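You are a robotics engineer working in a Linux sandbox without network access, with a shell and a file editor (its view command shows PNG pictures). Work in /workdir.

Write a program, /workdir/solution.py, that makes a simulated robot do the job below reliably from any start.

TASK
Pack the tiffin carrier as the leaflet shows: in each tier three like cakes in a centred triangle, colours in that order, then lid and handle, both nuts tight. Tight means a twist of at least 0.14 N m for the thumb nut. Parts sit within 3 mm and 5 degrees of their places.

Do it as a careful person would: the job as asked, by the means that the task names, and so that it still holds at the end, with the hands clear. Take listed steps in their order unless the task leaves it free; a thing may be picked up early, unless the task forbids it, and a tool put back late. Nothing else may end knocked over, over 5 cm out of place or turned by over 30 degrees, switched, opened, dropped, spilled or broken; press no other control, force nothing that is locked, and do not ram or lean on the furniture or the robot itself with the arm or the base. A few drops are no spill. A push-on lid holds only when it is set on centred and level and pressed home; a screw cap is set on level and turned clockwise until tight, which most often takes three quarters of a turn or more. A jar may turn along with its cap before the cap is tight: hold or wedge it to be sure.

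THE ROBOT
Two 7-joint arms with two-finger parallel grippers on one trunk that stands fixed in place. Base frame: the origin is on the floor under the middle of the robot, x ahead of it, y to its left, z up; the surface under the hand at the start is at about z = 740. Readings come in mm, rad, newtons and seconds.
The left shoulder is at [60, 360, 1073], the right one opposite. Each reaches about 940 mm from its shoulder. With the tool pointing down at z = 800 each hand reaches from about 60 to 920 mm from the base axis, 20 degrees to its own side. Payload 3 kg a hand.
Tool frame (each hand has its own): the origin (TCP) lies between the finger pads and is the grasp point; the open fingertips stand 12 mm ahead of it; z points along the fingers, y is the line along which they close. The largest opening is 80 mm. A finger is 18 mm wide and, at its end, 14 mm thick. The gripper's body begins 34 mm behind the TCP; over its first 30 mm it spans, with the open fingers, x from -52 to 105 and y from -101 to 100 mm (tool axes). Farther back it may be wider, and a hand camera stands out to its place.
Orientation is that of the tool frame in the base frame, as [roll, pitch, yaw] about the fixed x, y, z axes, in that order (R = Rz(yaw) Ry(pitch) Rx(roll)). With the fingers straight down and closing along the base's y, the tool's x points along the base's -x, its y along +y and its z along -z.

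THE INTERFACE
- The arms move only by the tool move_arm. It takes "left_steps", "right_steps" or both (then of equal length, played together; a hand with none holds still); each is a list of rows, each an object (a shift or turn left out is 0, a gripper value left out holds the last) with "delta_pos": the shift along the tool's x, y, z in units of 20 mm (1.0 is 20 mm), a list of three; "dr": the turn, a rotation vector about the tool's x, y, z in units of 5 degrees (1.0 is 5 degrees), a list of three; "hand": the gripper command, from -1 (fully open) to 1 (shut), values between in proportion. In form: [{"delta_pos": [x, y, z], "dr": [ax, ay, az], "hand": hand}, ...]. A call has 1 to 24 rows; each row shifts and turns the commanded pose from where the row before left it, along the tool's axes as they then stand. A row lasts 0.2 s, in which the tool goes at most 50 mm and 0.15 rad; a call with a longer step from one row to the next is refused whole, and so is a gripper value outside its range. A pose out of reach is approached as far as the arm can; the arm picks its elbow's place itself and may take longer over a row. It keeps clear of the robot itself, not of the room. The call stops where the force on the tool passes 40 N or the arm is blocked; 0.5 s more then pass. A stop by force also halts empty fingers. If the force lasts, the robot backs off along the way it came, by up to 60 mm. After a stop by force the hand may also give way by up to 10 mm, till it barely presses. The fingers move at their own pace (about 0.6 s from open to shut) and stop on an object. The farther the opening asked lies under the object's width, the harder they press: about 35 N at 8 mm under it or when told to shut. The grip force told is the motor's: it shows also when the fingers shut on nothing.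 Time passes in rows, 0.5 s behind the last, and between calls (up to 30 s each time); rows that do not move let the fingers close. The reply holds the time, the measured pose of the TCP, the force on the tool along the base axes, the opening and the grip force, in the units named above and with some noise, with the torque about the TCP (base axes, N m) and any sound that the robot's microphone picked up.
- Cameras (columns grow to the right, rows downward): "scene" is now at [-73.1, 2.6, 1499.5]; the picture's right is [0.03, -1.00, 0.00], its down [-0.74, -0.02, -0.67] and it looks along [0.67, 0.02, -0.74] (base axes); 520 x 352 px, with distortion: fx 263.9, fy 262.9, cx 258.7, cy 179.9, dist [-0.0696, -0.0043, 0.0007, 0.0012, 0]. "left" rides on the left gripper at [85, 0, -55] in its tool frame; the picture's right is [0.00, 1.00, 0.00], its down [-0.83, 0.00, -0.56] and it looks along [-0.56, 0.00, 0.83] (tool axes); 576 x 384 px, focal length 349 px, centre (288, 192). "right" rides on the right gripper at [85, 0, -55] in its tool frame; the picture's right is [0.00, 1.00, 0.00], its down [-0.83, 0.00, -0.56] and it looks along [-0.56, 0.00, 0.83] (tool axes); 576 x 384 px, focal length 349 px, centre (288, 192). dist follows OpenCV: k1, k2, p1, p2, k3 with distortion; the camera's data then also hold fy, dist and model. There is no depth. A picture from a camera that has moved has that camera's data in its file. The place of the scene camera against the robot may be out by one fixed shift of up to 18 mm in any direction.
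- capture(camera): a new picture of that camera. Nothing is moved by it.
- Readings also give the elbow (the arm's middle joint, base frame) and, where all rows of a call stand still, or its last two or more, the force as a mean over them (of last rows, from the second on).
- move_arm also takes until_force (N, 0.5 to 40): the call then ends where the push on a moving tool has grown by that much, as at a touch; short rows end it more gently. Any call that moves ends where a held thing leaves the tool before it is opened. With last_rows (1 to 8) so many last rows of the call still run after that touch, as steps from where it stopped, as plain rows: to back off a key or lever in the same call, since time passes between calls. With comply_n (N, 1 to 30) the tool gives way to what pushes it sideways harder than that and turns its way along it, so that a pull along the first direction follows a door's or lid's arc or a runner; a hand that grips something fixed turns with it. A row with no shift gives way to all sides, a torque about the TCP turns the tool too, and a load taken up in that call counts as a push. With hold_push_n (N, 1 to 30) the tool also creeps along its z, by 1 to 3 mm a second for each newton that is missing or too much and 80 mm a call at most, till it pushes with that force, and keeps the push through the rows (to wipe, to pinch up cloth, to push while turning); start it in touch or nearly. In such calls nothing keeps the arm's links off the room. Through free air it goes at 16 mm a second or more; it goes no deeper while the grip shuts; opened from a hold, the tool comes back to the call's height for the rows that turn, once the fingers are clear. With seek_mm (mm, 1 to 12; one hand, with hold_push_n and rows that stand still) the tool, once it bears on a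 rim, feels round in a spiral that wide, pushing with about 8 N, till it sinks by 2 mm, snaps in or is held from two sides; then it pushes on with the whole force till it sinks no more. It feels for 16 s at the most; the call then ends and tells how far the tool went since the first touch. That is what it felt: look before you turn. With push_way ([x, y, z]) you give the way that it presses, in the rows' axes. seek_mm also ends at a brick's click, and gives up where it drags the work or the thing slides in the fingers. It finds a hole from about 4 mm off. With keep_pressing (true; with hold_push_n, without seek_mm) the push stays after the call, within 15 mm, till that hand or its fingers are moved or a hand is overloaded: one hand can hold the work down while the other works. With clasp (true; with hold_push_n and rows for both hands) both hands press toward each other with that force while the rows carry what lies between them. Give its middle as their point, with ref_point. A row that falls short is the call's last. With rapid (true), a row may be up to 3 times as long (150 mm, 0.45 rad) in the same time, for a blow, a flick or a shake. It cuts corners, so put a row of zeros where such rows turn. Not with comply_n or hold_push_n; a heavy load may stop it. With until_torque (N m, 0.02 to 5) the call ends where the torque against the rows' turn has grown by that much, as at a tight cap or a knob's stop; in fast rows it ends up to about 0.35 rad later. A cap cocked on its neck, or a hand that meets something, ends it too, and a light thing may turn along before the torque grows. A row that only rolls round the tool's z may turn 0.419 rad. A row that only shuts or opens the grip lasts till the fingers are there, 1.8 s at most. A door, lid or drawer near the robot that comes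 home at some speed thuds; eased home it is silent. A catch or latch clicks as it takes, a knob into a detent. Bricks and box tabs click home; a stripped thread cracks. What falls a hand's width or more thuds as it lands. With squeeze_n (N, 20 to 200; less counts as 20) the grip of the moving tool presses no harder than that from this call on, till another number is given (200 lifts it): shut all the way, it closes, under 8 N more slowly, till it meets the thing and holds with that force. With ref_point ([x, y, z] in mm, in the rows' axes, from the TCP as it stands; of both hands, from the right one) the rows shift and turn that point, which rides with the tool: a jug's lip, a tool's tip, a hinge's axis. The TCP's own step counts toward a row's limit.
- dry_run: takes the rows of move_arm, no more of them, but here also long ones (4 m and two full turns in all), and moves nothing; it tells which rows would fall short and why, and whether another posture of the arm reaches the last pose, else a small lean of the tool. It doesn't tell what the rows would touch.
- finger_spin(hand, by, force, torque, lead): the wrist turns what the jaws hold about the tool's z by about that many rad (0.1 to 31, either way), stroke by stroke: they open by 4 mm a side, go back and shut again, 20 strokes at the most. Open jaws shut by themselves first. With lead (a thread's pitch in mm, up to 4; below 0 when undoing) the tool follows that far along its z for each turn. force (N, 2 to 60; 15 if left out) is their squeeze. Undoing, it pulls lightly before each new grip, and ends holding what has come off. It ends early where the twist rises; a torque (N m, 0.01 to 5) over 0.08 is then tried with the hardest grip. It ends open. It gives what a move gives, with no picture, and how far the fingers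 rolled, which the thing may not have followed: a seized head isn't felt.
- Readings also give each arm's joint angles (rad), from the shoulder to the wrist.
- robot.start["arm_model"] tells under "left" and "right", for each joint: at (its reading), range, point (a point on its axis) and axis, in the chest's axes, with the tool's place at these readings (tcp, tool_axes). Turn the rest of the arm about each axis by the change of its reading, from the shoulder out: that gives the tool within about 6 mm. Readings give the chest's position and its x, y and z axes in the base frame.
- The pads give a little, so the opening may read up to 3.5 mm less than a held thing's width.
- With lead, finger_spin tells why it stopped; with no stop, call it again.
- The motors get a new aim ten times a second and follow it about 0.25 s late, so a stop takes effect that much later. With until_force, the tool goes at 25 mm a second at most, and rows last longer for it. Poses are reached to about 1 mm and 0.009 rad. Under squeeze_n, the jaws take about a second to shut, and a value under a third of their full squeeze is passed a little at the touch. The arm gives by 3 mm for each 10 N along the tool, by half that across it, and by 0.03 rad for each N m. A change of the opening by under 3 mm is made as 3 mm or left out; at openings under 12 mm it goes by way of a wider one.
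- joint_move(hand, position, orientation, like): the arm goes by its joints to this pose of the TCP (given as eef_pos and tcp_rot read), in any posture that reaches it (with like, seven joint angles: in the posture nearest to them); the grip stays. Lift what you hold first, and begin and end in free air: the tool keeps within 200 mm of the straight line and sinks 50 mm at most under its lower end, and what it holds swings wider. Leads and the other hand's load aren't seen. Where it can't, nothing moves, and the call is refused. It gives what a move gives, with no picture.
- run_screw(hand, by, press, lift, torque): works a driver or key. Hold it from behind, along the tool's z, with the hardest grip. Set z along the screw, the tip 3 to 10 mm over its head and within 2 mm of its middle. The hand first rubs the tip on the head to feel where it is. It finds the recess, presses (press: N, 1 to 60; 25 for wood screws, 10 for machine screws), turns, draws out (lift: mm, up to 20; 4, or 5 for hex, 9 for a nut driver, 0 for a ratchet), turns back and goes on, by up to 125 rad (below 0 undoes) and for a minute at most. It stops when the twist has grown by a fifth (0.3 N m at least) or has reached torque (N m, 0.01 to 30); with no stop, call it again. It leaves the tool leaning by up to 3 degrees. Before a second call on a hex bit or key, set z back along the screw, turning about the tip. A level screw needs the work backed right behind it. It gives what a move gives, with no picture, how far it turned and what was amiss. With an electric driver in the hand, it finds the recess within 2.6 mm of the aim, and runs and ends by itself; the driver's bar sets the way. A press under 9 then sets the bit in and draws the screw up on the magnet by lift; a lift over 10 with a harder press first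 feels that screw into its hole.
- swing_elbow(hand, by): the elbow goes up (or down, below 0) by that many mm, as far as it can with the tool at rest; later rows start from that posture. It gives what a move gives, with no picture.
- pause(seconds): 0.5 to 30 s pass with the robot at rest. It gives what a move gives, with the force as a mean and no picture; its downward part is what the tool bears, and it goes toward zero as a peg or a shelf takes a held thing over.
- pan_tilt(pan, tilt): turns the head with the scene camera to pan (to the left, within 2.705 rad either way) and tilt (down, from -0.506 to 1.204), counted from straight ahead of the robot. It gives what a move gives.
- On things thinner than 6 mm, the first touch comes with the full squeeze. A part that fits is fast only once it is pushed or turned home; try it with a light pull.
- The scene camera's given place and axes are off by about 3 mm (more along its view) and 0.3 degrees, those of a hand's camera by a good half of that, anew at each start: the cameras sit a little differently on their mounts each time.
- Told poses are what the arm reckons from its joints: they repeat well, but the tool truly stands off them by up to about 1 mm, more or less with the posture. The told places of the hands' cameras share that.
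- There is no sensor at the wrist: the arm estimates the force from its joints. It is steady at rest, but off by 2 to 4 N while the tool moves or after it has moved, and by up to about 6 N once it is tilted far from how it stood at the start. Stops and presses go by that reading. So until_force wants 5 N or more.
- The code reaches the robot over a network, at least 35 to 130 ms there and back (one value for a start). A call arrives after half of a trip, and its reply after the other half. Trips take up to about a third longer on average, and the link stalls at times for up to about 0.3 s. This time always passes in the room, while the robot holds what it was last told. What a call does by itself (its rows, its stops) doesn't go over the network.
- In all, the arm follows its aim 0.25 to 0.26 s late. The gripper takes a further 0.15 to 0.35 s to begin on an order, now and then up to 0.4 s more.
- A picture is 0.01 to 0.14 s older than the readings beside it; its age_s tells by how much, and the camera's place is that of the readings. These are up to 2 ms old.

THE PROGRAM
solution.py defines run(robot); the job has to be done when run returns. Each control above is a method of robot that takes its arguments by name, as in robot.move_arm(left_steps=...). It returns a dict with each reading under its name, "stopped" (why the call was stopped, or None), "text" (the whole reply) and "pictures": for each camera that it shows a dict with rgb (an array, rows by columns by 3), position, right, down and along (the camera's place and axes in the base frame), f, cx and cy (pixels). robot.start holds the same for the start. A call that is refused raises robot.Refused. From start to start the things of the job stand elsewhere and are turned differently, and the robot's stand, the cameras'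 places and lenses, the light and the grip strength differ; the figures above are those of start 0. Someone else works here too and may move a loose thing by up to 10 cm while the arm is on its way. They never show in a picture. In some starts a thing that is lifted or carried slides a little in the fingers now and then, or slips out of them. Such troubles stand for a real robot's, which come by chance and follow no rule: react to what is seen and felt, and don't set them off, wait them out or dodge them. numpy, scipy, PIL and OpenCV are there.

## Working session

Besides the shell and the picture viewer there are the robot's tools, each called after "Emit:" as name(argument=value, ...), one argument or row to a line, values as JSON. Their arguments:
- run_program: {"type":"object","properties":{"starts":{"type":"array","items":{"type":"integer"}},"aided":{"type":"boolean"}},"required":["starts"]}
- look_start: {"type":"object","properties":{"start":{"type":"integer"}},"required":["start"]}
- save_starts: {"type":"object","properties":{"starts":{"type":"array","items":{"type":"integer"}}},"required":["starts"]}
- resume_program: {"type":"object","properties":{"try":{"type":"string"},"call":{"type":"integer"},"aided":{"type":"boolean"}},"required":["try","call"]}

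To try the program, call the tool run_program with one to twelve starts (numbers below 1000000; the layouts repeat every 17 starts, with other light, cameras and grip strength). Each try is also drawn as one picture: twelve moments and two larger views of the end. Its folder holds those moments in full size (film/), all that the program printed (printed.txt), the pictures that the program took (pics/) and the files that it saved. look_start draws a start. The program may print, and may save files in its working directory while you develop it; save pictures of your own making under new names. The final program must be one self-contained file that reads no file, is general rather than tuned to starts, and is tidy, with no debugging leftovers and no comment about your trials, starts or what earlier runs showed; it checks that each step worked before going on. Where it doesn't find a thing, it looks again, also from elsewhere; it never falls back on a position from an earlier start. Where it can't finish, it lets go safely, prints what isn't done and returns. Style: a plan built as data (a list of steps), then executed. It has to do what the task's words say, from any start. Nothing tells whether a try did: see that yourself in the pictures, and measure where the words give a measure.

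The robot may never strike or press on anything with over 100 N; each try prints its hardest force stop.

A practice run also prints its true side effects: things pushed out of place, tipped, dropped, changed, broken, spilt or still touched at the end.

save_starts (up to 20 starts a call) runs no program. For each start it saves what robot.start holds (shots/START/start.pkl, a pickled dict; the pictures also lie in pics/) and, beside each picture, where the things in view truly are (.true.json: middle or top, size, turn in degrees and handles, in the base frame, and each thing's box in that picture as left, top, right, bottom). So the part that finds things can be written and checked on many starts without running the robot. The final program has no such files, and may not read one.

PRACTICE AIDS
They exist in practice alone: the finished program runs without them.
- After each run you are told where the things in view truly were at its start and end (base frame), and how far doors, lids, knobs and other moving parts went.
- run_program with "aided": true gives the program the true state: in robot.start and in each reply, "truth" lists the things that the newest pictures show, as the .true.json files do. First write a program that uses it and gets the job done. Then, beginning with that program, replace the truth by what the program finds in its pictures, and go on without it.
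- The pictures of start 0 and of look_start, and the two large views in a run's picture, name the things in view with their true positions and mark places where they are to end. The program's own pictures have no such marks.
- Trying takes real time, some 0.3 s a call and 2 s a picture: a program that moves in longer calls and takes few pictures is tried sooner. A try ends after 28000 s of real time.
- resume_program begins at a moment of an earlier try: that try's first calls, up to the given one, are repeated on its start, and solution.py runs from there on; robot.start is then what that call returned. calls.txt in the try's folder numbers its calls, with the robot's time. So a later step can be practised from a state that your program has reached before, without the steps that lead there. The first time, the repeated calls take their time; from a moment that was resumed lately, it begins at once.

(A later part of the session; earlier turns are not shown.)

Emit:
run_program(
  starts=[3,4],
  aided=true,
)

```text
start 3: the program ran to its end; ended at 1297 s after 716 calls; force stops 1, the hardest at 40 N; side effects: none; picture: runs/032_start3/film.png
truly, at the start (base frame, mm): tiffin frame middle [761.0, 92.0, 830.0], turned -88.0 degrees; tiffin tier middle [811.0, 326.0, 763.0], turned 4.0 degrees; ang ku cake middle [525.0, -186.0, 751.0], turned -134.0 degrees; ang ku cake middle [540.0, -92.0, 754.0], turned 90.0 degrees; ang ku cake middle [609.0, -64.0, 757.0], turned 110.0 degrees; tiffin tier middle [850.0, -154.0, 763.0], turned -7.0 degrees; pandan cup cake middle [809.0, -271.0, 751.0], turned 151.0 degrees; pandan cup cake middle [872.0, 22.0, 751.0], turned -144.0 degrees; pandan cup cake middle [603.0, -175.0, 757.0], turned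 -107.0 degrees; tiffin tier middle [788.0, 557.0, 763.0], turned -101.0 degrees; apam cake middle [601.0, -343.0, 759.0], turned 25.0 degrees; apam cake middle [547.0, 71.0, 753.0], turned -128.0 degrees; apam cake middle [757.0, -377.0, 753.0], turned -94.0 degrees; tiffin lid middle [600.0, 304.0, 755.0], turned -79.0 degrees; tiffin handle middle [616.0, 95.0, 762.0], turned -88.0 degrees; thumb nut middle [898.0, 168.0, 747.0], turned 61.0 degrees
truly, at the end (base frame, mm): tiffin frame middle [617.0, 73.0, 830.0], turned -89.0 degrees; tiffin tier middle [616.0, 73.0, 771.0], turned -89.0 degrees; tiffin tier middle [616.0, 73.0, 813.0], turned 91.0 degrees; tiffin tier middle [617.0, 74.0, 855.0], turned -89.0 degrees; tiffin lid middle [617.0, 73.0, 889.0], turned -75.0 degrees; tiffin handle middle [617.0, 74.0, 926.0], turned 91.0 degrees; thumb nut middle [641.0, 600.0, 747.0], turned -149.0 degrees; thumb nut middle [746.0, -315.0, 747.0], turned -139.0 degrees; kuih board middle [625.0, -185.0, 743.0], turned -90.0 degrees
TROUBLE 130.9 the left arm stopped short: stopped in row 12 (left hand): the force on the tool passed its limit at 40 N (the readings are from after the stop); the commanded pose is now the measured one
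TROUBLE 351.8 the views of the frame do not agree
TRUTH [617.0, 73.0, 771.0] -89.0 0 [748.0, 795.0]
  TRUTH [ 23.89 -12.65  19.25] [756.0, 778.0] 0
  TRUTH [-0.24 26.89 19.25] [756.0, 778.0] 0
  TRUTH [-21.1  -11.66  19.22] [756.0, 778.0] 0
TRUTH [616.0, 73.0, 813.0] 91.0 0 [790.0, 837.0]
  TRUTH [-21.75 -13.27  18.63] [798.0, 821.0] 0
  TRUTH [ 22.26 -13.33  18.63] [798.0, 821.0] 0
  TRUTH [ 0.22 26.21 18.67] [798.0, 821.0] 0
TRUTH [617.0, 74.0, 855.0] -89.0 0 [832.0, 879.0]
  TRUTH [ 0.35 26.17 20.59] [840.0, 866.0] 0
  TRUTH [-23.61 -12.25  20.59] [840.0, 866.0] 0
  TRUTH [ 22.4  -12.39  20.59] [840.0, 866.0] 0
TRUTH [{'name': 'tiffin lid', 'centre': [617.0, 73.0, 889.0], 'size': [130.0, 130.0, 30.0], 'yaw': -75.0, 'tilt': 0, 'foot_top_z': [874.0, 904.0]}]
TRUTH [{'name': 'tiffin handle', 'centre': [617.0, 74.0, 926.0], 'size': [182.0, 22.0, 44.0], 'yaw': 91.0, 'tilt': 0, 'foot_top_z': [904.0, 948.0]}]

start 4: the program ran to its end; ended at 244 s after 123 calls; force stops 0; side effects: tingkat frame is still touched; picture: runs/032_start4/film.png
truly, at the start (base frame, mm): tiffin frame middle [676.0, -7.0, 830.0], turned -89.0 degrees; tiffin tier middle [722.0, 197.0, 763.0], turned -84.0 degrees; ang ku cake middle [503.0, 63.0, 751.0], turned 6.0 degrees; ang ku cake middle [603.0, -373.0, 757.0], turned 85.0 degrees; ang ku cake middle [514.0, -457.0, 755.0], turned 28.0 degrees; tiffin tier middle [750.0, -215.0, 763.0], turned -98.0 degrees; pandan cup cake middle [833.0, 15.0, 751.0], turned 0.0 degrees; pandan cup cake middle [469.0, -381.0, 751.0], turned -46.0 degrees; tiffin tier middle [597.0, 471.0, 763.0], turned 117.0 degrees; apam cake middle [891.0, -299.0, 753.0], turned 83.0 degrees; apam cake middle [556.0, -272.0, 759.0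], turned -90.0 degrees; apam cake middle [646.0, -501.0, 753.0], turned 156.0 degrees; tiffin lid middle [548.0, 224.0, 755.0], turned 78.0 degrees; tiffin handle middle [569.0, 36.0, 762.0], turned -80.0 degrees; thumb nut middle [895.0, 335.0, 747.0], turned 43.0 degrees; thumb nut middle [742.0, -370.0, 747.0], turned -26.0 degrees
truly, at the end (base frame, mm): tiffin frame middle [692.0, -37.0, 830.0], turned -89.0 degrees; tiffin tier middle [722.0, 197.0, 763.0], turned -84.0 degrees; ang ku cake middle [503.0, 63.0, 751.0], turned 6.0 degrees; ang ku cake middle [603.0, -373.0, 757.0], turned 85.0 degrees; ang ku cake middle [514.0, -457.0, 755.0], turned 28.0 degrees; tiffin tier middle [750.0, -215.0, 763.0], turned -98.0 degrees; pandan cup cake middle [854.0, -466.0, 751.0], turned -83.0 degrees; pandan cup cake middle [833.0, 15.0, 751.0], turned 0.0 degrees; pandan cup cake middle [469.0, -381.0, 751.0], turned -46.0 degrees; tiffin tier middle [597.0, 471.0, 763.0], turned 117.0 degrees; apam cake middle [891.0, -299.0, 753.0], turned 83.0 degrees; apam cake middle [556.0, -272.0, 759.0], turned -90.0 degrees; apam cake middle [646.0, -501.0, 753.0], turned 156.0 degrees; tiffin lid middle [548.0, 224.0, 755.0], turned 78.0 degrees; tiffin handle middle [569.0, 36.0, 762.0], turned -80.0 degrees; thumb nut middle [742.0, -370.0, 747.0], turned -26.0 degrees
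TROUBLE 124.8 the green cake is not under the hand
TROUBLE 184.4 the left arm stopped short: None
TROUBLE 185.9 the left arm stopped short: None
TROUBLE 244.3 the left arm stopped short: stopped in row 4 (left hand): the arm was blocked (forearm on something outside); the commanded pose is now the measured one
TROUBLE gave up
```

```bash
cd /workdir; wc -l dev/p*.py dev/e3.py dev/rec.py; cat dev/p0_head.py dev/p1_geom.py dev/p2_parts.py
```

```text
   15 dev/p0_head.py
  154 dev/p1_geom.py
  232 dev/p2_parts.py
  261 dev/p3_fit.py
  166 dev/p4_arm.py
  190 dev/p5_room.py
  333 dev/p6_hands.py
  195 dev/p7_pack.py
   31 dev/e3.py
   43 dev/rec.py
 1620 total
"""Packs the tiffin carrier in the order of its leaflet.

Lengths are in mm and angles in degrees. A pose is a 4 x 4 matrix in the base frame. A part's own
origin is the middle of its underside, with x along the line through its two holes or rods.
"""
import functools
import itertools
import math
from collections import namedtuple

import cv2
import numpy as np
from scipy.spatial import ConvexHull, cKDTree
from scipy.spatial.transform import Rotation


# ---------------------------------------------------------------- geometry

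UP = np.array([0.0, 0.0, 1.0])


def vec(*values):
    return np.array(values, float)


def norm(v):
    return np.linalg.norm(v, axis=-1)


def level_distance(a, b):
    return norm((a - b)[..., :2])


def unit(v):
    return v / np.maximum(norm(v), 1e-9)[..., None]


def wrap(angle, period=360.0):
    return (angle + period / 2) % period - period / 2


def bearing(v):
    return math.degrees(math.atan2(v[1], v[0]))


def toward(angle):
    return vec(math.cos(math.radians(angle)), math.sin(math.radians(angle)), 0)


def pose(place=(0, 0, 0), yaw=0.0, pitch=0.0, roll=0.0):
    matrix = np.eye(4)
    matrix[:3, :3] = Rotation.from_euler('xyz', [roll, pitch, yaw], degrees=True).as_matrix()
    matrix[:3, 3] = place
    return matrix


def tool_pose(place, heading=0.0, lean=0.0):
    """Fingers down, the hand's camera facing `heading`, the fingertips leant that way by `lean`."""
    return pose(place, heading, -lean) @ np.diag([-1.0, 1.0, -1.0, 1.0])


def heading_of(tool):
    return bearing(tool[:3, 1]) - 90


def place_of(matrix):
    return matrix[:3, 3].copy()


def yaw_of(matrix):
    return bearing(matrix[:3, 0])


def tilt_of(matrix):
    return math.degrees(math.acos(min(1.0, abs(matrix[2, 2]))))


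def shifted(matrix, by):
    return pose(by) @ matrix


def raised(matrix, by):
    return shifted(matrix, by * UP)


def nudged(matrix, twist):
    """The pose shifted by twist[:3] and turned about its own origin by twist[3:] (rad, base axes)."""
    result = matrix.copy()
    result[:3, :3] = Rotation.from_rotvec(twist[3:]).as_matrix() @ matrix[:3, :3]
    result[:3, 3] += twist[:3]
    return result


def twist_between(start, end):
    turn = Rotation.from_matrix(end[:3, :3] @ start[:3, :3].T).as_rotvec()
    return np.r_[end[:3, 3] - start[:3, 3], turn]


def inverse(matrix):
    return np.linalg.inv(matrix)


def carried(matrix, points):
    return np.asarray(points, float) @ matrix[:3, :3].T + matrix[:3, 3]


def circle(radius, height, count, centre=(0, 0)):
    angle = (np.arange(count) + 0.5) * 2 * np.pi / count
    return np.c_[centre[0] + radius * np.cos(angle), centre[1] + radius * np.sin(angle), np.full(count, height)]


# A solid is a box, or an upright cylinder with an optional bore; a shape is a list of solids.
Solid = namedtuple('Solid', 'centre half bore')


def box(x, y, z):
    spans = np.sort(np.array([x, y, z], float))
    return Solid(spans.mean(1), (spans[:, 1] - spans[:, 0]) / 2, None)


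def drum(radius, z, centre=(0, 0), bore=0.0):
    return Solid(vec(*centre, (z[0] + z[1]) / 2), vec(radius, radius, abs(z[1] - z[0]) / 2), bore)


def distance_to(shape, points):
    """Signed distance from points to a shape."""
    least = np.full(points.shape[:-1], np.inf)
    for centre, half, bore in shape:
        offset = np.abs(points - centre)
        over = offset - half
        if bore is not None:
            radial = np.hypot(offset[..., 0], offset[..., 1])
            over[..., 0] = np.maximum(radial - half[0], bore - radial) if bore else radial - half[0]
            over[..., 1] = -np.inf
        least = np.minimum(least, norm(np.maximum(over, 0)) + np.minimum(over.max(-1), 0))
    return least


def hidden_by(shape, points, eye, shrink):
    """Which points' lines of sight pass through the shape, taken `shrink` smaller all round."""
    ways, hidden = eye - points + 1e-9, np.zeros(len(points), bool)
    for centre, half, bore in shape:
        start, half = points - centre, np.maximum(half - shrink, 0)
        crossings = (np.array([-half, half])[:, None] - start) / ways
        enter = np.maximum(crossings.min(0).max(1), 2 / norm(ways))
        leave = np.minimum(crossings.max(0).min(1), 1)
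        through = enter < leave
        if bore is not None:
            nearest = np.clip(-(start * ways)[:, :2].sum(1) / norm(ways[:, :2]) ** 2, enter, leave)
            radial = norm(start[:, :2] + np.array([nearest, enter, leave])[..., None] * ways[:, :2])
            through &= (radial[0] < half[0]) & (radial.max(0) > bore + shrink)
        hidden |= through
    return hidden


def skin_of(shape, spacing=4.0):
    """Points spread over a shape's surface."""
    clouds = []
    for centre, half, bore in shape:
        axes = [np.linspace(-h, h, int(2 * h / spacing) + 2) for h in half]
        grid = np.stack(np.meshgrid(*axes), -1).reshape(-1, 3)
        if bore is None:
            clouds.append(centre + grid[np.isclose(np.abs(grid), half).any(1)])
            continue
        radial = np.hypot(grid[:, 0], grid[:, 1])
        clouds.append(centre + grid[np.isclose(grid[:, 2], half[2]) & (radial < half[0]) & (radial > bore)])
        clouds += [centre + circle(r, z, int(6.3 * r / spacing) + 4) for r in (half[0], bore) if r for z in axes[2]]
    return np.vstack(clouds)



# ---------------------------------------------------------------- the parts

TABLE = 740.0
HOLES = (-79.0, 79.0)
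ROD_TOP, DISH_FLOOR, DISH_RIM = 180.0, 8.0, 12.0
TIER_RIM, TIER_FLOOR, EAR_UNDER, EAR_TOP = 47.0, 8.0, 34.0, 39.0
TIER_PITCH, LID_SEAT = 42.0, 44.0
KNOB_TOP, BAR_TOP, NUT_TOP, TRAY_TOP = 30.0, 5.0, 14.0, 6.0

# An edge is a run of points with tangents, the part lying to the left as the camera sees it. Its
# tint weighs red, green and blue so that the left side is the higher; ANY takes every contrast.
Edge = namedtuple('Edge', 'points tangents tint')
ANY, LIGHT = vec(0, 0, 0), vec(0.58, 0.58, 0.58)


def ring(radius, height, eye, centre=(0, 0), tint=ANY, hole=False, side=0, spacing=3.0):
    """A level circle; side 1 keeps the arc that faces the eye, side -1 the far arc."""
    points = circle(radius, height, max(20, int(6.3 * radius / spacing)), centre)
    outward = unit((points - vec(*centre, height)))
    keep = side * (unit(eye - points) * outward).sum(1) >= 0.05 * abs(side)
    return Edge(points[keep], np.cross(UP, outward[keep]) * (-1 if hole else 1), tint)


def line(start, end, tint=ANY, spacing=2.0):
    start, end = vec(*start), vec(*end)
    count = max(2, int(norm(end - start) / spacing))
    share = (np.arange(count)[:, None] + 0.5) / count
    return Edge(start + share * (end - start), np.tile(unit(end - start), (count, 1)), tint)


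def flanks(radius, z, eye, centre=(0, 0), tint=ANY, spacing=2.0):
    """The two outlines of an upright cylinder."""
    middle = vec(*centre, 0)
    away = (eye - middle)[:2]
    spread = math.degrees(math.acos(min(1.0, radius / norm(away))))
    right, left = (middle + radius * toward(bearing(away) + sign * spread) for sign in (1, -1))
    return [line(right + z[0] * UP, right + z[1] * UP, tint, spacing),
            line(left + z[1] * UP, left + z[0] * UP, tint, spacing)]


def outline(profile, eye, tint):
    """The silhouette of a convex turned shape, given as (radius, height) pairs."""
    points = np.vstack([circle(radius, height, 60) for radius, height in profile])
    ahead = unit(points.mean(0) - eye)
    right = unit(np.cross(ahead, UP + vec(1e-3, 0, 0)))
    rays = points - eye
    flat = np.c_[rays @ right, rays @ np.cross(right, ahead)] / (rays @ ahead)[:, None]
    corners = points[ConvexHull(flat).vertices]
    steps = np.roll(corners, -1, 0) - corners
    counts = np.ceil(norm(steps) / 2.5).astype(int)
    share = np.concatenate([(np.arange(n) + 0.5) / n for n in counts])[:, None]
    return Edge(np.repeat(corners, counts, 0) + share * np.repeat(steps, counts, 0),
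                np.repeat(unit(steps), counts, 0), tint)


def frame_edges(eye):
    edges = [ring(64.9, DISH_RIM, eye), ring(61.4, DISH_RIM - 0.4, eye, hole=True, side=-1)]
    for x in HOLES:
        corners = [np.sign(x) * vec(along, across, 0) + 4.5 * UP
                   for along, across in ((67, -11), (90, -11), (90, 11), (67, 11))]
        edges += [line(a, b) for a, b in zip(corners, corners[1:])]
        edges += flanks(3.1, (8, ROD_TOP - 24), eye, (x, 0), spacing=4)
        edges += flanks(3.0, (ROD_TOP - 22, ROD_TOP - 2), eye, (x, 0), spacing=0.8)
        edges.append(ring(2.0, ROD_TOP, eye, (x, 0), side=-1))
    return edges


def tier_edges(eye):
    close = norm(eye - TIER_RIM * UP) < 130
    step = 1.2 if close else 3.0
    edges = [ring(64.0, TIER_RIM, eye, side=-1), ring(64.0, TIER_RIM - 0.3, eye, tint=LIGHT, side=1, spacing=step),
             ring(61.0, TIER_RIM, eye, tint=LIGHT, hole=True), *flanks(64.0, (6, TIER_RIM - 4), eye, spacing=step)]
    if close:
        edges.append(ring(64.4, TIER_RIM - 2, eye, tint=-LIGHT, side=1, spacing=step))
    for x in HOLES:
        ear = ring(9.5, EAR_TOP, eye, (x, 0), spacing=1.2)
        free = np.abs(ear.points[:, 0]) > abs(x) - 6
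        edges += [Edge(ear.points[free], ear.tangents[free], ANY),
                  ring(4.45, EAR_TOP, eye, (x, 0), hole=True, spacing=0.9)]
    return edges


def lid_edges(eye):
    return [ring(65.3, 7.2, eye, tint=vec(-0.3, 0.9, 0.3)), ring(17.9, 28.5, eye, tint=-LIGHT, side=-1, spacing=2),
            ring(16.7, 15.0, eye, tint=-LIGHT, side=1, spacing=2), *flanks(17.6, (18, 27), eye, tint=-LIGHT)]


def handle_edges(eye):
    corners = [(x, y, BAR_TOP) for x, y in ((-91, -11), (91, -11), (91, 11), (-91, 11), (-91, -11))]
    edges = [line(a, b) for a, b in zip(corners, corners[1:])]
    for s in (-1, 1):
        edges += [line((36.8 * s, -8 * s, 41.5), (36.8 * s, 8 * s, 41.5), LIGHT, spacing=1),
                  line((34.3 * s, 8 * s, 41.5), (34.3 * s, -8 * s, 41.5), LIGHT, spacing=1)]
    return edges + [ring(4.5, BAR_TOP, eye, (x, 0), hole=True, spacing=0.8) for x in HOLES]


def nut_edges(eye):
    return [ring(12.8, NUT_TOP, eye, tint=vec(0.4, 0.8, -0.45), spacing=1.5),
            ring(3.0, NUT_TOP, eye, tint=vec(0.7, 0.7, 0), hole=True, spacing=0.8)]


def ang_ku_edges(eye):
    return [outline([(17.7, 0.6), (18.4, 7.4), (17.1, 14.2), (9.6, 20.5)], eye, vec(0.7, -0.7, -0.1))]


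def pandan_edges(eye):
    return [outline([(15.5, 0.1), (18.6, 16.9), (16.4, 20.0)], eye, vec(-0.55, 0.8, -0.25)),
            outline([(9.6, 17.9), (8.3, 21.5)], eye, vec(0.6, 0.3, 0.75))]


def apam_edges(eye):
    return [outline([(17.8, 14.5), (18.8, 17.3), (15.0, 23.8)], eye, vec(0.4, 0.4, -0.8))]


# Bounds on log(red / green), log(blue / green) and green in a balanced picture.
COLOURS = {
    'table': ((0.22, -0.42, 30), (0.42, -0.16, 160)),
    'steel': ((-0.03, -0.21, 95), (0.14, 0.08, 999)),
    'slate': ((-0.22, -0.06, 20), (0.04, 0.25, 125)),
    'mint': ((-0.50, -0.45, 45), (-0.07, -0.06, 999)),
    'pink': ((0.22, -0.10, 40), (0.70, 0.18, 999)),
    'cream': ((0.02, -0.56, 70), (0.20, -0.21, 999)),
    'brass': ((0.22, -3.00, 55), (0.48, -0.68, 150)),
    'red': ((0.70, -1.00, 5), (3.00, 0.35, 999)),
    'leaf': ((-1.20, -2.00, 20), (-0.18, -0.45, 999)),
    'yellow': ((-0.02, -3.00, 105), (0.28, -0.70, 999)),
}

# A patch is a level solid that shows a colour from above, or that must not show it.
Patch = namedtuple('Patch', 'colour solid wanted', defaults=[True])


def disc(colour, height, radius, bore=0.0, wanted=True):
    return Patch(colour, drum(radius, (height - 1, height + 1), bore=bore), wanted)


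def strip(colour, height, x, y, wanted=True):
    return Patch(colour, box(x, y, (height - 1, height + 1)), wanted)


class Kind:
    """What a sort of thing looks like. Turned by `period` it looks the same; 0 stands for round."""

    def __init__(self, name, shape, patches, edges=None, period=0, yaws=(0,), roughness=0.0):
        self.name, self.shape, self.patches, self.edges = name, shape, patches, edges
        self.period, self.yaws, self.roughness = period, yaws, roughness
        self.skin = skin_of(shape, 4.0 if edges else 8.0)
        self.radius, self.height = norm(self.skin[:, :2]).max(), self.skin[:, 2].max()


def tier_kind(name, colour):
    shape = [drum(64, (0, TIER_FLOOR)), drum(64, (0, TIER_RIM), bore=61),
             *(drum(9.5, (EAR_UNDER, EAR_TOP), (x, 0), bore=4.45) for x in HOLES)]
    patches = [disc(colour, TIER_RIM, 61, 45), disc(colour, TIER_RIM, 78, 68, False), disc('slate', 28, 14, wanted=False)]
    return Kind(name, shape, patches, tier_edges, period=180)


def cake_kind(name, height, edges, patches, roughness):
    return Kind(name, [drum(18.5, (0, height - 5)), drum(9, (0, height))], patches, edges, roughness=roughness)


FRAME = Kind('frame', [drum(65, (0, DISH_FLOOR)), drum(65, (0, DISH_RIM), bore=61), box((-90, 90), (-11, 11), (0, 4.5)),
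                       *(drum(3, (0, ROD_TOP), (x, 0)) for x in HOLES)],
             [disc('steel', 10, 58), disc('table', 10, 82, 70)], frame_edges, period=180)
GREEN_TIER, PINK_TIER = tier_kind('green tier', 'mint'), tier_kind('pink tier', 'pink')
CREAM_TIER = tier_kind('cream tier', 'cream')
LID = Kind('lid', [drum(65, (0, 7)), drum(48, (0, 11)), drum(28, (0, 14)), drum(17, (0, KNOB_TOP))],
           [disc('mint', 10, 60, 36), disc('slate', 28, 14)], lid_edges)
HANDLE = Kind('handle', [box((-91, 91), (-11, 11), (0, BAR_TOP)), box((-37, 37), (-8, 8), (28, 43.5)),
                         *(box((s * 34, s * 37), (-8, 8), (0, 41.7)) for s in (-1, 1))],
              [strip('steel', 5, (55, 89), (-9, 9)), strip('steel', 5, (-89, -55), (-9, 9)),
               strip('table', 5, (-89, 89), (15, 23)), strip('table', 5, (-89, 89), (-23, -15)),
               strip('steel', 36, (-28, 28), (-4, 4), False)], handle_edges, period=180, yaws=range(0, 180, 5))
NUT = Kind('thumb nut', [drum(13, (0, NUT_TOP))], [disc('brass', 13, 10.5, 5), disc('brass', 13, 22, 16, False)],
           nut_edges, roughness=0.15)
ANG_KU = cake_kind('red cake', 22, ang_ku_edges, [disc('red', 16, 14), disc('red', 16, 27, 22, False)], 0.4)
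PANDAN = cake_kind('green cake', 23, pandan_edges, [disc('steel', 25, 5), disc('leaf', 23, 17, 12.5)], 0.4)
APAM = cake_kind('yellow cake', 26, apam_edges, [disc('yellow', 24, 15), disc('yellow', 24, 27, 22, False)], 0.7)
TRAY = Kind('tray', [box((-66, 66), (-166, 166), (0, TRAY_TOP))],
            [strip('leaf', 6, (-58, 58), (-158, 158)), strip('table', 6, (-66, 66), (-166, 166), False)],
            yaws=range(-20, 21, 2))
LEAFLET = Kind('leaflet', [box((0.577 * z - 4, 0.577 * z + 16), (-215, 215), (z, z + 18)) for z in range(0, 270, 18)],
               [strip('steel', 14, (2, 14), (-205, 205)), strip('steel', 90, (40, 64), (-205, 205)),
                strip('table', 0, (-24, -6), (-205, 205))], yaws=range(-20, 21, 2))
CAKES, TIERS = (ANG_KU, PANDAN, APAM), (GREEN_TIER, PINK_TIER, CREAM_TIER)
STOCK = {TRAY: 1, LEAFLET: 1, FRAME: 1, LID: 1, HANDLE: 1, **dict.fromkeys(TIERS, 1), NUT: 2, **dict.fromkeys(CAKES, 3)}


class Thing:
    """One thing in the room; `support` is the share of its edges that the last fit found."""

    def __init__(self, kind, where):
        self.kind, self.pose = kind, where.copy()
        self.support, self.seen = 0.0, 0

    @property
    def place(self):
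        return place_of(self.pose)

    @property
    def skin(self):
        return carried(self.pose, self.kind.skin)

    @property
    def confirmed(self):
        return self.seen >= 20 and self.support > (0.3 if self.kind in CAKES else 0.6)

    def distance(self, points):
        return distance_to(self.kind.shape, carried(inverse(self.pose), points))


HAND_CORNERS = [(x, side * y, z) for x, y, z in ((109, 14, -45), (-52, 18, -41), (19, 101, -34), (-19, 101, -34))
                for side in (-1, 1)]


def hand_shape(gap):
    """The gripper and wrist in the tool frame, with the fingers `gap` apart."""
    shape = [box((-18.5, 18.5), (-101, 101), (-100, -34)), box((-22, 22), (0, 101), (-100, -55)),
             box((-26, 26), (-55, 55), (-100, -34)), drum(34, (-110, -65)), drum(45, (-260, -100)),
             box((-32, 32), (0, 92), (-160, -88)), box((-39, 39), (0, 55), (-160, -95)), drum(26, (-145, -103), (-45, 45)),
             box((-8, 8), (-108, -40), (-122, -80)), box((-52, -25), (-18, 18), (-82, -41)),
             box((71, 109), (-14, 14), (-83, -45)), box((25, 80), (-6, 6), (-96, -66))]
    return shape + finger_shape(gap)


def finger_shape(gap):
    sections = ((9, 0, 15, (-7, 12)), (9.5, 6, 19, (-14, -7)), (10, 10, 22.2, (-19, -14)),
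                (10, 11, 24.2, (-24, -19)), (10.5, 12, 26, (-34, -24)))
    return [box((-half, half), (s * (gap / 2 + inner), s * (gap / 2 + outer)), z)
            for half, inner, outer, z in sections for s in (-1, 1)]
```

```bash
cd /workdir; cat dev/p3_fit.py dev/p4_arm.py
```

```text
# ---------------------------------------------------------------- measuring in pictures

TABLE_COLOUR = vec(122, 88, 65)


def colour_balance(picture):
    """Gains that give the brown table, which fills much of the picture, its usual colour."""
    pixels = cv2.blur(picture['rgb'], (4, 4))[::4, ::4].reshape(-1, 3) + 1.0
    chroma = np.log(pixels[:, ::2] / pixels[:, 1:2])
    brown = (np.abs(chroma - (0.30, -0.30)) < (0.18, 0.25)).all(1)
    if brown.sum() < 300:
        return vec(1, 1, 1)
    brown &= norm(chroma - np.median(chroma[brown], 0)) < 0.15
    return TABLE_COLOUR / np.median(pixels[brown], 0)


class View:
    """A hand camera's picture; `mount` corrects the camera's told place on the hand."""

    def __init__(self, picture, tool, gap, mount, balance):
        self.tool, self.gap = tool, gap
        self.focus, self.centre = picture['f'], vec(picture['cx'], picture['cy']) - 0.5
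        told = np.eye(4)
        told[:3] = np.c_[picture['right'], picture['down'], picture['along'], picture['position']]
        self.camera = tool @ nudged(inverse(tool) @ told, mount)
        self.rgb = cv2.GaussianBlur((picture['rgb'] * balance).astype(np.float32), (0, 0), 0.7)
        self.open = self.beside_fingers()

    def beside_fingers(self):
        mask = np.ones(self.rgb.shape[:2], np.uint8)
        for centre, half, _ in finger_shape(self.gap):
            corners = centre + (half + 1.2) * np.array(list(itertools.product((-1, 1), repeat=3)))
            pixels = self.project(carried(self.tool, corners))
            cv2.fillConvexPoly(mask, cv2.convexHull(pixels.round().astype(np.int32)), 0)
        mask[:3] = mask[-3:] = mask[:, :3] = mask[:, -3:] = 0
        return mask

    @property
    def eye(self):
        return self.camera[:3, 3]

    def steepness(self):
        """A weight for each pixel: high where it looks straight down, zero behind the fingers."""
        rows, columns = np.indices(self.open.shape)
        rays = np.dstack([columns - self.centre[0], rows - self.centre[1], np.full(rows.shape, self.focus)])
        return np.float32(self.open * np.maximum(-unit(rays) @ self.camera[2, :3], 0) ** 6)

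    def chroma(self):
        rgb = self.rgb + 4
        return np.dstack([np.log(rgb[..., ::2] / rgb[..., 1:2]), rgb[..., 1]])

    def colour_mask(self, colour):
        return cv2.inRange(self.chroma, *COLOURS[colour]) > 0

    def project(self, points):
        local = (points - self.eye) @ self.camera[:3, :3]
        return local[..., :2] / np.maximum(local[..., 2:], 1.0) * self.focus + self.centre

    def sample(self, image, pixels):
        flat = pixels.reshape(-1, 2).astype(np.float32)
        grid = np.resize(flat, (len(flat) // 512 + 1, 512, 2))
        values = cv2.remap(image, grid, None, cv2.INTER_LINEAR)
        return values.reshape(-1, *image.shape[2:])[:len(flat)].reshape(*pixels.shape[:-1], *image.shape[2:])

    def shows(self, points, screens=()):
        """Which points lie in the picture, behind neither the fingers nor the screening things."""
        pixels = self.project(points)
        shown = ((pixels > 3) & (pixels < vec(*self.open.shape[::-1]) - 4)).all(1)
        shapes = [(thing.kind.shape, thing.pose, 0.5 + 3 * thing.kind.roughness) for thing in screens]
        for shape, where, shrink in [(finger_shape(self.gap), self.tool, -0.8), *shapes]:
            local = inverse(where)
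            shown[shown] = ~hidden_by(shape, carried(local, points[shown]), carried(local, self.eye), shrink)
        return shown

    def edges_of(self, thing, screens=()):
        """The thing's edge points that this view can show, in its own frame, with tangents and tints."""
        edges = thing.kind.edges(carried(inverse(thing.pose), self.eye))
        points, tangents = (np.vstack([edge[k] for edge in edges]) for k in (0, 1))
        tints = np.vstack([np.tile(edge.tint, (len(edge.points), 1)) for edge in edges])
        shown = self.shows(carried(thing.pose, points), screens)
        return points[shown], tangents[shown], tints[shown]

    def normals(self, points, tangents):
        along = unit(self.project(points + 0.1 * tangents) - self.project(points))
        return np.stack([-along[..., 1], along[..., 0]], -1)

    def contrast(self, pixels, normals, tints, blur=0.0):
        """How much the colour steps across edges at these pixels."""
        image = cv2.GaussianBlur(self.rgb, (0, 0), blur) if blur > 0.75 else self.rgb
        across = max(0.75, 1.5 * blur) * normals
        step = self.sample(image, pixels - across) - self.sample(image, pixels + across)
        return np.where(tints.any(-1), (step * tints).sum(-1), norm(step))

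    def find_edges(self, points, tangents, tints, reach, blur=0.0):
        """For each model point the best edge within `reach` pixels: place, normal and trust."""
        pixels, normals = self.project(points), self.normals(points, tangents)
        offsets = np.arange(-reach - 0.5, reach + 0.6, 0.5)
        probes = pixels + offsets[:, None, None] * normals
        aside = normals[:, ::-1] * (1, -1)
        strength = self.contrast(np.array([probes - aside, probes, probes + aside]), normals, tints, blur).mean(0)
        before, middle, after = strength[:-2], strength[1:-1], strength[2:]
        merit = ((middle >= before) & (middle > after) & (middle > 5)) * np.sqrt(np.abs(middle))
        merit *= np.exp(-0.7 * (offsets[1:-1, None] / reach) ** 2)
        best = merit.argmax(0), np.arange(len(points))
        before, middle, after = before[best], middle[best], after[best]
        offset = offsets[1:-1][best[0]] + 0.25 * (after - before) / np.maximum(2 * middle - before - after, 1e-6)
        trust = (merit[best] > 0) * np.clip(middle / 25, 0, 1)
        return pixels + np.clip(offset, -reach, reach)[:, None] * normals, normals, trust


def span(limit, step):
    count = math.ceil(limit / step)
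    return np.arange(-count, count + 1) * step


def edge_scores(thing, twists, views, screens, blur=0.0):
    """How well the thing's edges stand out in the views when it is moved by each of the twists."""
    turns = (Rotation.from_rotvec(twists[:, 3:]).as_matrix() @ thing.pose[:3, :3]).transpose(0, 2, 1)
    scores = np.zeros(len(twists))
    for view in views:
        points, tangents, tints = view.edges_of(thing, {thing, *screens})
        if len(points):
            world = points @ turns + (thing.place + twists[:, :3])[:, None]
            pixels = view.project(world)
            contrast = view.contrast(pixels, view.normals(world, tangents @ turns), tints, blur)
            scores += (np.clip(contrast, -10, 30) * view.sample(view.open, pixels)).sum(1)
    return scores


def search(thing, views, screens=(), side=0.0, yaw=0.0):
    """Moves a standing thing, within these limits, to where its edges stand out best."""
    step = max(side / 10, 1.5 * min(norm(thing.place - view.eye) / view.focus for view in views))
    ranges = span(side, step), span(side, step), span(math.radians(yaw), step / thing.kind.radius)
    twists = np.array([(x, y, 0, 0, 0, turn) for x, y, turn in itertools.product(*ranges)])
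    thing.pose = nudged(thing.pose, twists[edge_scores(thing, twists, views, screens).argmax()])


def search_in_hand(thing, view, play):
    """Moves a held thing to where its edges stand out best, by random trials from coarse to fine.

    `play` is how far it may have slid along the tool's three axes and turned about them.
    """
    chance, axes, lever = np.random.default_rng(0), view.tool[:3, :3], thing.place - place_of(view.tool)
    freedom = np.r_[play[:3], np.radians(play[3:])]
    slides = chance.uniform(-1, 1, (1500, 6)) * freedom
    for blur in (6, 4, 2.5, 1.5):
        turns = slides[:, 3:] @ axes.T
        twists = np.c_[slides[:, :3] @ axes.T + Rotation.from_rotvec(turns).apply(lever) - lever, turns]
        best = np.argsort(-edge_scores(thing, twists, [view], (), blur))[:20]
        slides = np.vstack([slides[best], np.repeat(slides[best], 30, 0) + chance.normal(0, blur / 40, (600, 6)) * freedom])
    thing.pose = nudged(thing.pose, twists[best[0]])


def fit(freedom, views, screens=(), reaches=(4, 3, 2, 1.5, 1.5), view_spread=0.1, mount_spread=1e-3, drifts=()):
    """Fits things' edges to the views by robust least squares.

    `freedom` gives for each thing how far it may be off: sideways, in height, in tilt and in yaw.
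    Each view may shift on its own by about view_spread, and all together on the hand by about
    mount_spread; the twist of that common shift is returned. `drifts` are first guesses of the views' shifts.
    """
    things = list(freedom)
    camera_spread = np.r_[1, 1, 1, np.radians([0.12] * 3)]
    spread = np.concatenate([np.r_[side, side, height, np.radians([tilt, tilt, yaw if thing.kind.period else 1e-3])]
                             for thing, (side, height, tilt, yaw) in freedom.items()]
                            + [camera_spread * view_spread] * len(views) + [camera_spread * mount_spread])
    total, cameras = np.zeros(len(spread)), [view.camera for view in views]
    for view, own, drift in zip(views, total.reshape(-1, 6)[len(things):], drifts):
        view.camera, own[:3] = shifted(view.camera, drift), drift
    for round_number, reach in enumerate(reaches):
        if round_number in (0, 2):
            models = [(t, v, *view.edges_of(thing, {*things, *screens}))
                      for t, thing in enumerate(things) for v, view in enumerate(views)]
        matches = []
        for t, v, points, tangents, tints in models:
            if len(points):
                thing, view = things[t], views[v]
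                world = carried(thing.pose, points)
                slack = (thing.kind.roughness + 0.1) * view.focus / np.median(norm(world - view.eye))
                found = view.find_edges(world, tangents @ thing.pose[:3, :3].T, tints, reach + 2 * slack, slack)
                matches.append((t, v, points, slack, *found))
        for _ in range(3):
            matrix, pull = np.diag(spread ** -2.0), -total / spread ** 2
            hits, counts = np.zeros((2, len(things)))
            for t, v, points, slack, targets, normals, trust in matches:
                view, world = views[v], carried(things[t].pose, points)
                pixels = view.project(world)
                miss = ((targets - pixels) * normals).sum(1)
                slope = np.c_[normals * view.focus, -((pixels - view.centre) * normals).sum(1)]
                slope = slope / ((world - view.eye) @ view.camera[:3, 2])[:, None] @ view.camera[:3, :3].T
                lever = np.cross(world - view.eye, slope)
                rows = np.zeros((len(world), len(spread) // 6, 6))
                rows[:, t] = np.c_[slope, np.cross(world - things[t].place, slope)]
                rows[:, len(things) + v] = -np.c_[slope, lever]
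                rows[:, -1] = -np.c_[slope @ view.tool[:3, :3], lever @ view.tool[:3, :3]]
                rows = rows.reshape(len(world), -1)
                weight = trust / (1 + (miss / (0.3 * reach + 2 * slack)) ** 2) ** 2 / (1 + slack ** 2)
                matrix += rows.T @ (rows * weight[:, None])
                pull += rows.T @ (weight * miss)
                hits[t] += ((np.abs(miss) < 1 + 1.5 * slack) & (trust > 0.3)).sum()
                counts[t] += len(miss)
            step = np.linalg.solve(matrix, pull)
            total += step
            twists = step.reshape(-1, 6)
            for thing, twist, hit, count in zip(things, twists, hits, counts):
                thing.pose, thing.support, thing.seen = nudged(thing.pose, twist), hit / max(count, 1), int(hit)
            for view, twist in zip(views, twists[len(things):]):
                view.camera = nudged(view.camera, twist + (twists[-1].reshape(2, 3) @ view.tool[:3, :3].T).ravel())
    for view, camera in zip(views, cameras):
        view.fitted = view.camera  # DEV
        view.camera = camera
    return total[-6:]


class Chart:
    """Views laid over one another on a level grid, to find things by their colours."""

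    CELL = 2.0

    def __init__(self, views, low, high):
        self.views, self.low = views, vec(*low[:2])
        self.size = tuple(int(cells) for cells in (vec(*high[:2]) - self.low) / self.CELL)
        self.layers = {}

    def layer(self, colour, height):
        """For each cell at that height, the share of the views that show the colour there."""
        if (colour, height) not in self.layers:
            sums = np.zeros((*self.size[::-1], 2), np.float32)
            for view in self.views:
                plane = np.c_[self.CELL * np.eye(3)[:, :2], vec(*self.low, height) - view.eye]
                lens = np.array([[view.focus, 0, view.centre[0]], [0, view.focus, view.centre[1]], [0, 0, 1]])
                image = np.dstack([view.colour_mask(colour) * view.steepness, view.steepness])
                sums += cv2.warpPerspective(image, lens @ view.camera[:3, :3].T @ plane, self.size,
                                            flags=cv2.INTER_LINEAR | cv2.WARP_INVERSE_MAP)
            self.layers[colour, height] = sums[..., 0] / (sums[..., 1] + 1e-4)
        return self.layers[colour, height]

    def likeness(self, kind, yaw, level):
        steps = span(self.CELL * int(kind.radius / self.CELL + 12), self.CELL)
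        score = 1.0
        for colour, solid, wanted in kind.patches:
            grid = np.stack([*np.meshgrid(steps, steps), np.full((len(steps),) * 2, solid.centre[2])], -1)
            kernel = np.float32(distance_to([solid], carried(pose(yaw=-yaw), grid)) <= 0)
            share = cv2.filter2D(self.layer(colour, level + solid.centre[2]), -1, kernel / kernel.sum(),
                                 borderType=cv2.BORDER_CONSTANT)
            score = score * (share if wanted else 1 - share)
        return score

    def find(self, kind, level=TABLE):
        """Yields likely things of a kind, the likeliest first."""
        scores = np.array([self.likeness(kind, yaw, level) for yaw in kind.yaws])
        best = scores.max(0)
        while best.max() > 0.35:
            row, column = np.unravel_index(best.argmax(), best.shape)
            thing = Thing(kind, pose((*(self.low + self.CELL * vec(column, row)), level),
                                     kind.yaws[scores[:, row, column].argmax()]))
            thing.likeness = best.max()  # DEV
            yield thing
            cv2.circle(best, (int(column), int(row)), int(1.4 * kind.radius / self.CELL), 0, -1)


# ---------------------------------------------------------------- the arms

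CAMERA_PLACE, CAMERA_AXIS = vec(85, 0, -55), unit(vec(-85, 0, 125))
UPPER_ARM, FOREARM, FULL_STRETCH = 326.6, 392.8, 713.0
LOAD_ALARM = 'held thing left'


class Trouble(Exception):
    """Something went otherwise than planned."""


def viewing_pose(target, distance, heading, lean):
    """The tool pose from which the hand's camera looks straight at the target."""
    tool = tool_pose((0, 0, 0), heading, lean)
    return shifted(tool, target - carried(tool, CAMERA_PLACE + distance * CAMERA_AXIS))


class Arm:
    """One arm with its gripper and camera; both arms share the latest readings."""

    def __init__(self, robot, side, readings):
        self.robot, self.side, self.readings = robot, side, readings
        self.sign = 1 if side == 'left' else -1
        self.shoulder = vec(*readings['chest position']) + (60, 360 * self.sign, 0)
        self.mount, self.load, self.hold = np.zeros(6), None, None
        self.balance = colour_balance(readings['pictures'][side])

    def reading(self, name):
        return np.array(self.readings[f'{self.side}_{name}'], float)

    @property
    def pose(self):
        return pose(self.reading('eef_pos'), *np.degrees(self.reading('tcp_rot'))[::-1])

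    @property
    def place(self):
        return self.reading('eef_pos')

    @property
    def gap(self):
        return float(self.reading('finger_gap'))

    @property
    def holding(self):
        """Whether the readings show something between the fingers."""
        return self.gap > 1.2 and self.reading('grip_force') > 0.6

    def bearing_to(self, place):
        return bearing(place - self.shoulder)

    def wrist_turn(self, tool):
        """How far the wrist is turned from the middle of its range."""
        return wrap(heading_of(tool) - self.bearing_to(place_of(tool)) + 45 * self.sign)

    def wrist(self, tool):
        flange = carried(tool, (0, 0, -207))
        outward = flange - self.shoulder
        return flange - 88 * unit(outward - (outward @ tool[:3, 2]) * tool[:3, 2])

    def elbow(self, tool):
        stretch = self.wrist(tool) - self.shoulder
        along = (norm(stretch) ** 2 + UPPER_ARM ** 2 - FOREARM ** 2) / (2 * norm(stretch))
        upward = unit(UP - unit(stretch)[2] * unit(stretch))
        return self.shoulder + along * unit(stretch) + math.sqrt(max(0, UPPER_ARM ** 2 - along ** 2)) * upward

    def ease(self, tool):
        """The margin by which the pose is within reach, in mm or degrees; below zero it is not."""
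        stretch = norm(self.wrist(tool) - self.shoulder)
        return min(FULL_STRETCH - stretch, stretch - 230 - 4 * tilt_of(tool), 152 - abs(self.wrist_turn(tool)))

    def within_reach(self, tool, margin=4.0):
        """The pose, drawn back toward the shoulder if the arm would be stretched there."""
        excess = norm(self.wrist(tool) - self.shoulder) + margin - FULL_STRETCH
        return shifted(tool, -1.2 * max(0, excess) * toward(self.bearing_to(place_of(tool))))

    def path(self, start, end, stride):
        """Poses from start to end in a straight line, the wrist turning the way that its range allows."""
        turn = self.wrist_turn(end) - self.wrist_turn(start)
        turn += self.bearing_to(place_of(end)) - self.bearing_to(place_of(start))
        swing = vec(*(place_of(end) - place_of(start)), 0, 0, math.radians(turn))
        tip = twist_between(nudged(start, swing), end)
        angle = math.degrees(norm(swing[3:]) + norm(tip[3:]))
        count = math.ceil(max(norm(swing[:3]) / stride, angle / min(7.5, 1.0 + stride / 4), 1e-3))
        return [nudged(nudged(start, share * swing), share * tip) for share in np.arange(1, count + 1) / count]

    def rows(self, target, stride):
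        """The rows that lead to the target, and a row of rest."""
        poses = [self.pose, *self.path(self.pose, target, stride)]
        steps = [twist_between(np.eye(4), inverse(here) @ there) for here, there in zip(poses, poses[1:])]
        return [{'delta_pos': (s[:3] / 20).tolist(), 'dr': (np.degrees(s[3:]) / 5).tolist()} for s in steps] + [{}]

    def call(self, control, **arguments):
        try:
            reply = getattr(self.robot, control)(**arguments)
        except self.robot.Refused as refusal:
            raise Trouble(f'{control} was refused: {refusal}') from refusal
        self.readings.update(reply)
        if self.load:
            self.load.pose = self.pose @ self.hold
        return reply

    def play(self, rows, **options):
        """Plays the rows; returns why they were cut short, or None."""
        size = math.ceil(len(rows) / math.ceil(len(rows) / 24))
        for first in range(0, len(rows), size):
            reply = self.call('move_arm', **{f'{self.side}_steps': rows[first:first + size]}, **options)
            reason = reply['stopped'] or next((str(reply[key]) for key in reply if 'out of reach' in key), None)
            if reason:
                return reason
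        return None

    def move(self, target, stride=40.0):
        for _ in range(4):
            reason = self.play(self.rows(target, stride))
            if not (reason and LOAD_ALARM in reason and self.holding):
                break
        if reason or norm(self.place - place_of(target)) > 6:
            raise Trouble(f'the {self.side} arm stopped short: {reason}')

    def settle(self, target, within=0.5):
        """Trims the pose until it is as near the target as the motors' steps allow."""
        for _ in range(5):
            error = twist_between(self.pose, target)
            if norm(error[:2]) < within and abs(error[2]) < 1 and math.degrees(norm(error[3:])) < 0.75 * within:
                return
            self.move(target, stride=8)

    def press(self, target, force, stride=3.0):
        """Goes slowly toward the target; returns whether a touch ended the move."""
        return bool(self.play(self.rows(target, stride), until_force=force))

    def set_gap(self, gap):
        reason = self.play([{'hand': float(np.clip(1 - gap / 40, -1, 1))}, {}])
        if reason and LOAD_ALARM not in reason:
            raise Trouble(f'the {self.side} fingers stopped: {reason}')
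        if reason:
            self.await_fingers(gap)

    def await_fingers(self, gap):
        """Waits until the fingers rest, at that opening or on something."""
        for _ in range(10):
            before = self.gap
            self.call('pause', seconds=0.6)
            if abs(self.gap - before) < 0.4 and -1.5 < self.gap - gap < (np.inf if self.holding else 1.5):
                return

    def pinch(self, gap):
        """Closes on something soft in small steps, hardly harder than it takes to hold it."""
        for tighter in (0, 0.5):
            if tighter:
                self.set_gap(gap + 7)
            self.set_gap(gap + 2.4)
            self.set_gap(gap - tighter)
            self.await_fingers(gap - tighter)
            if self.reading('grip_force') > 0.9:
                return

    def take_up(self, thing):
        """Notes how the thing now sits in the hand."""
        self.load, self.hold = thing, inverse(self.pose) @ thing.pose

    def look(self):
        picture = self.robot.capture(camera=self.side)['pictures'][self.side]
        return View(picture, self.pose, self.gap, self.mount, self.balance)
```

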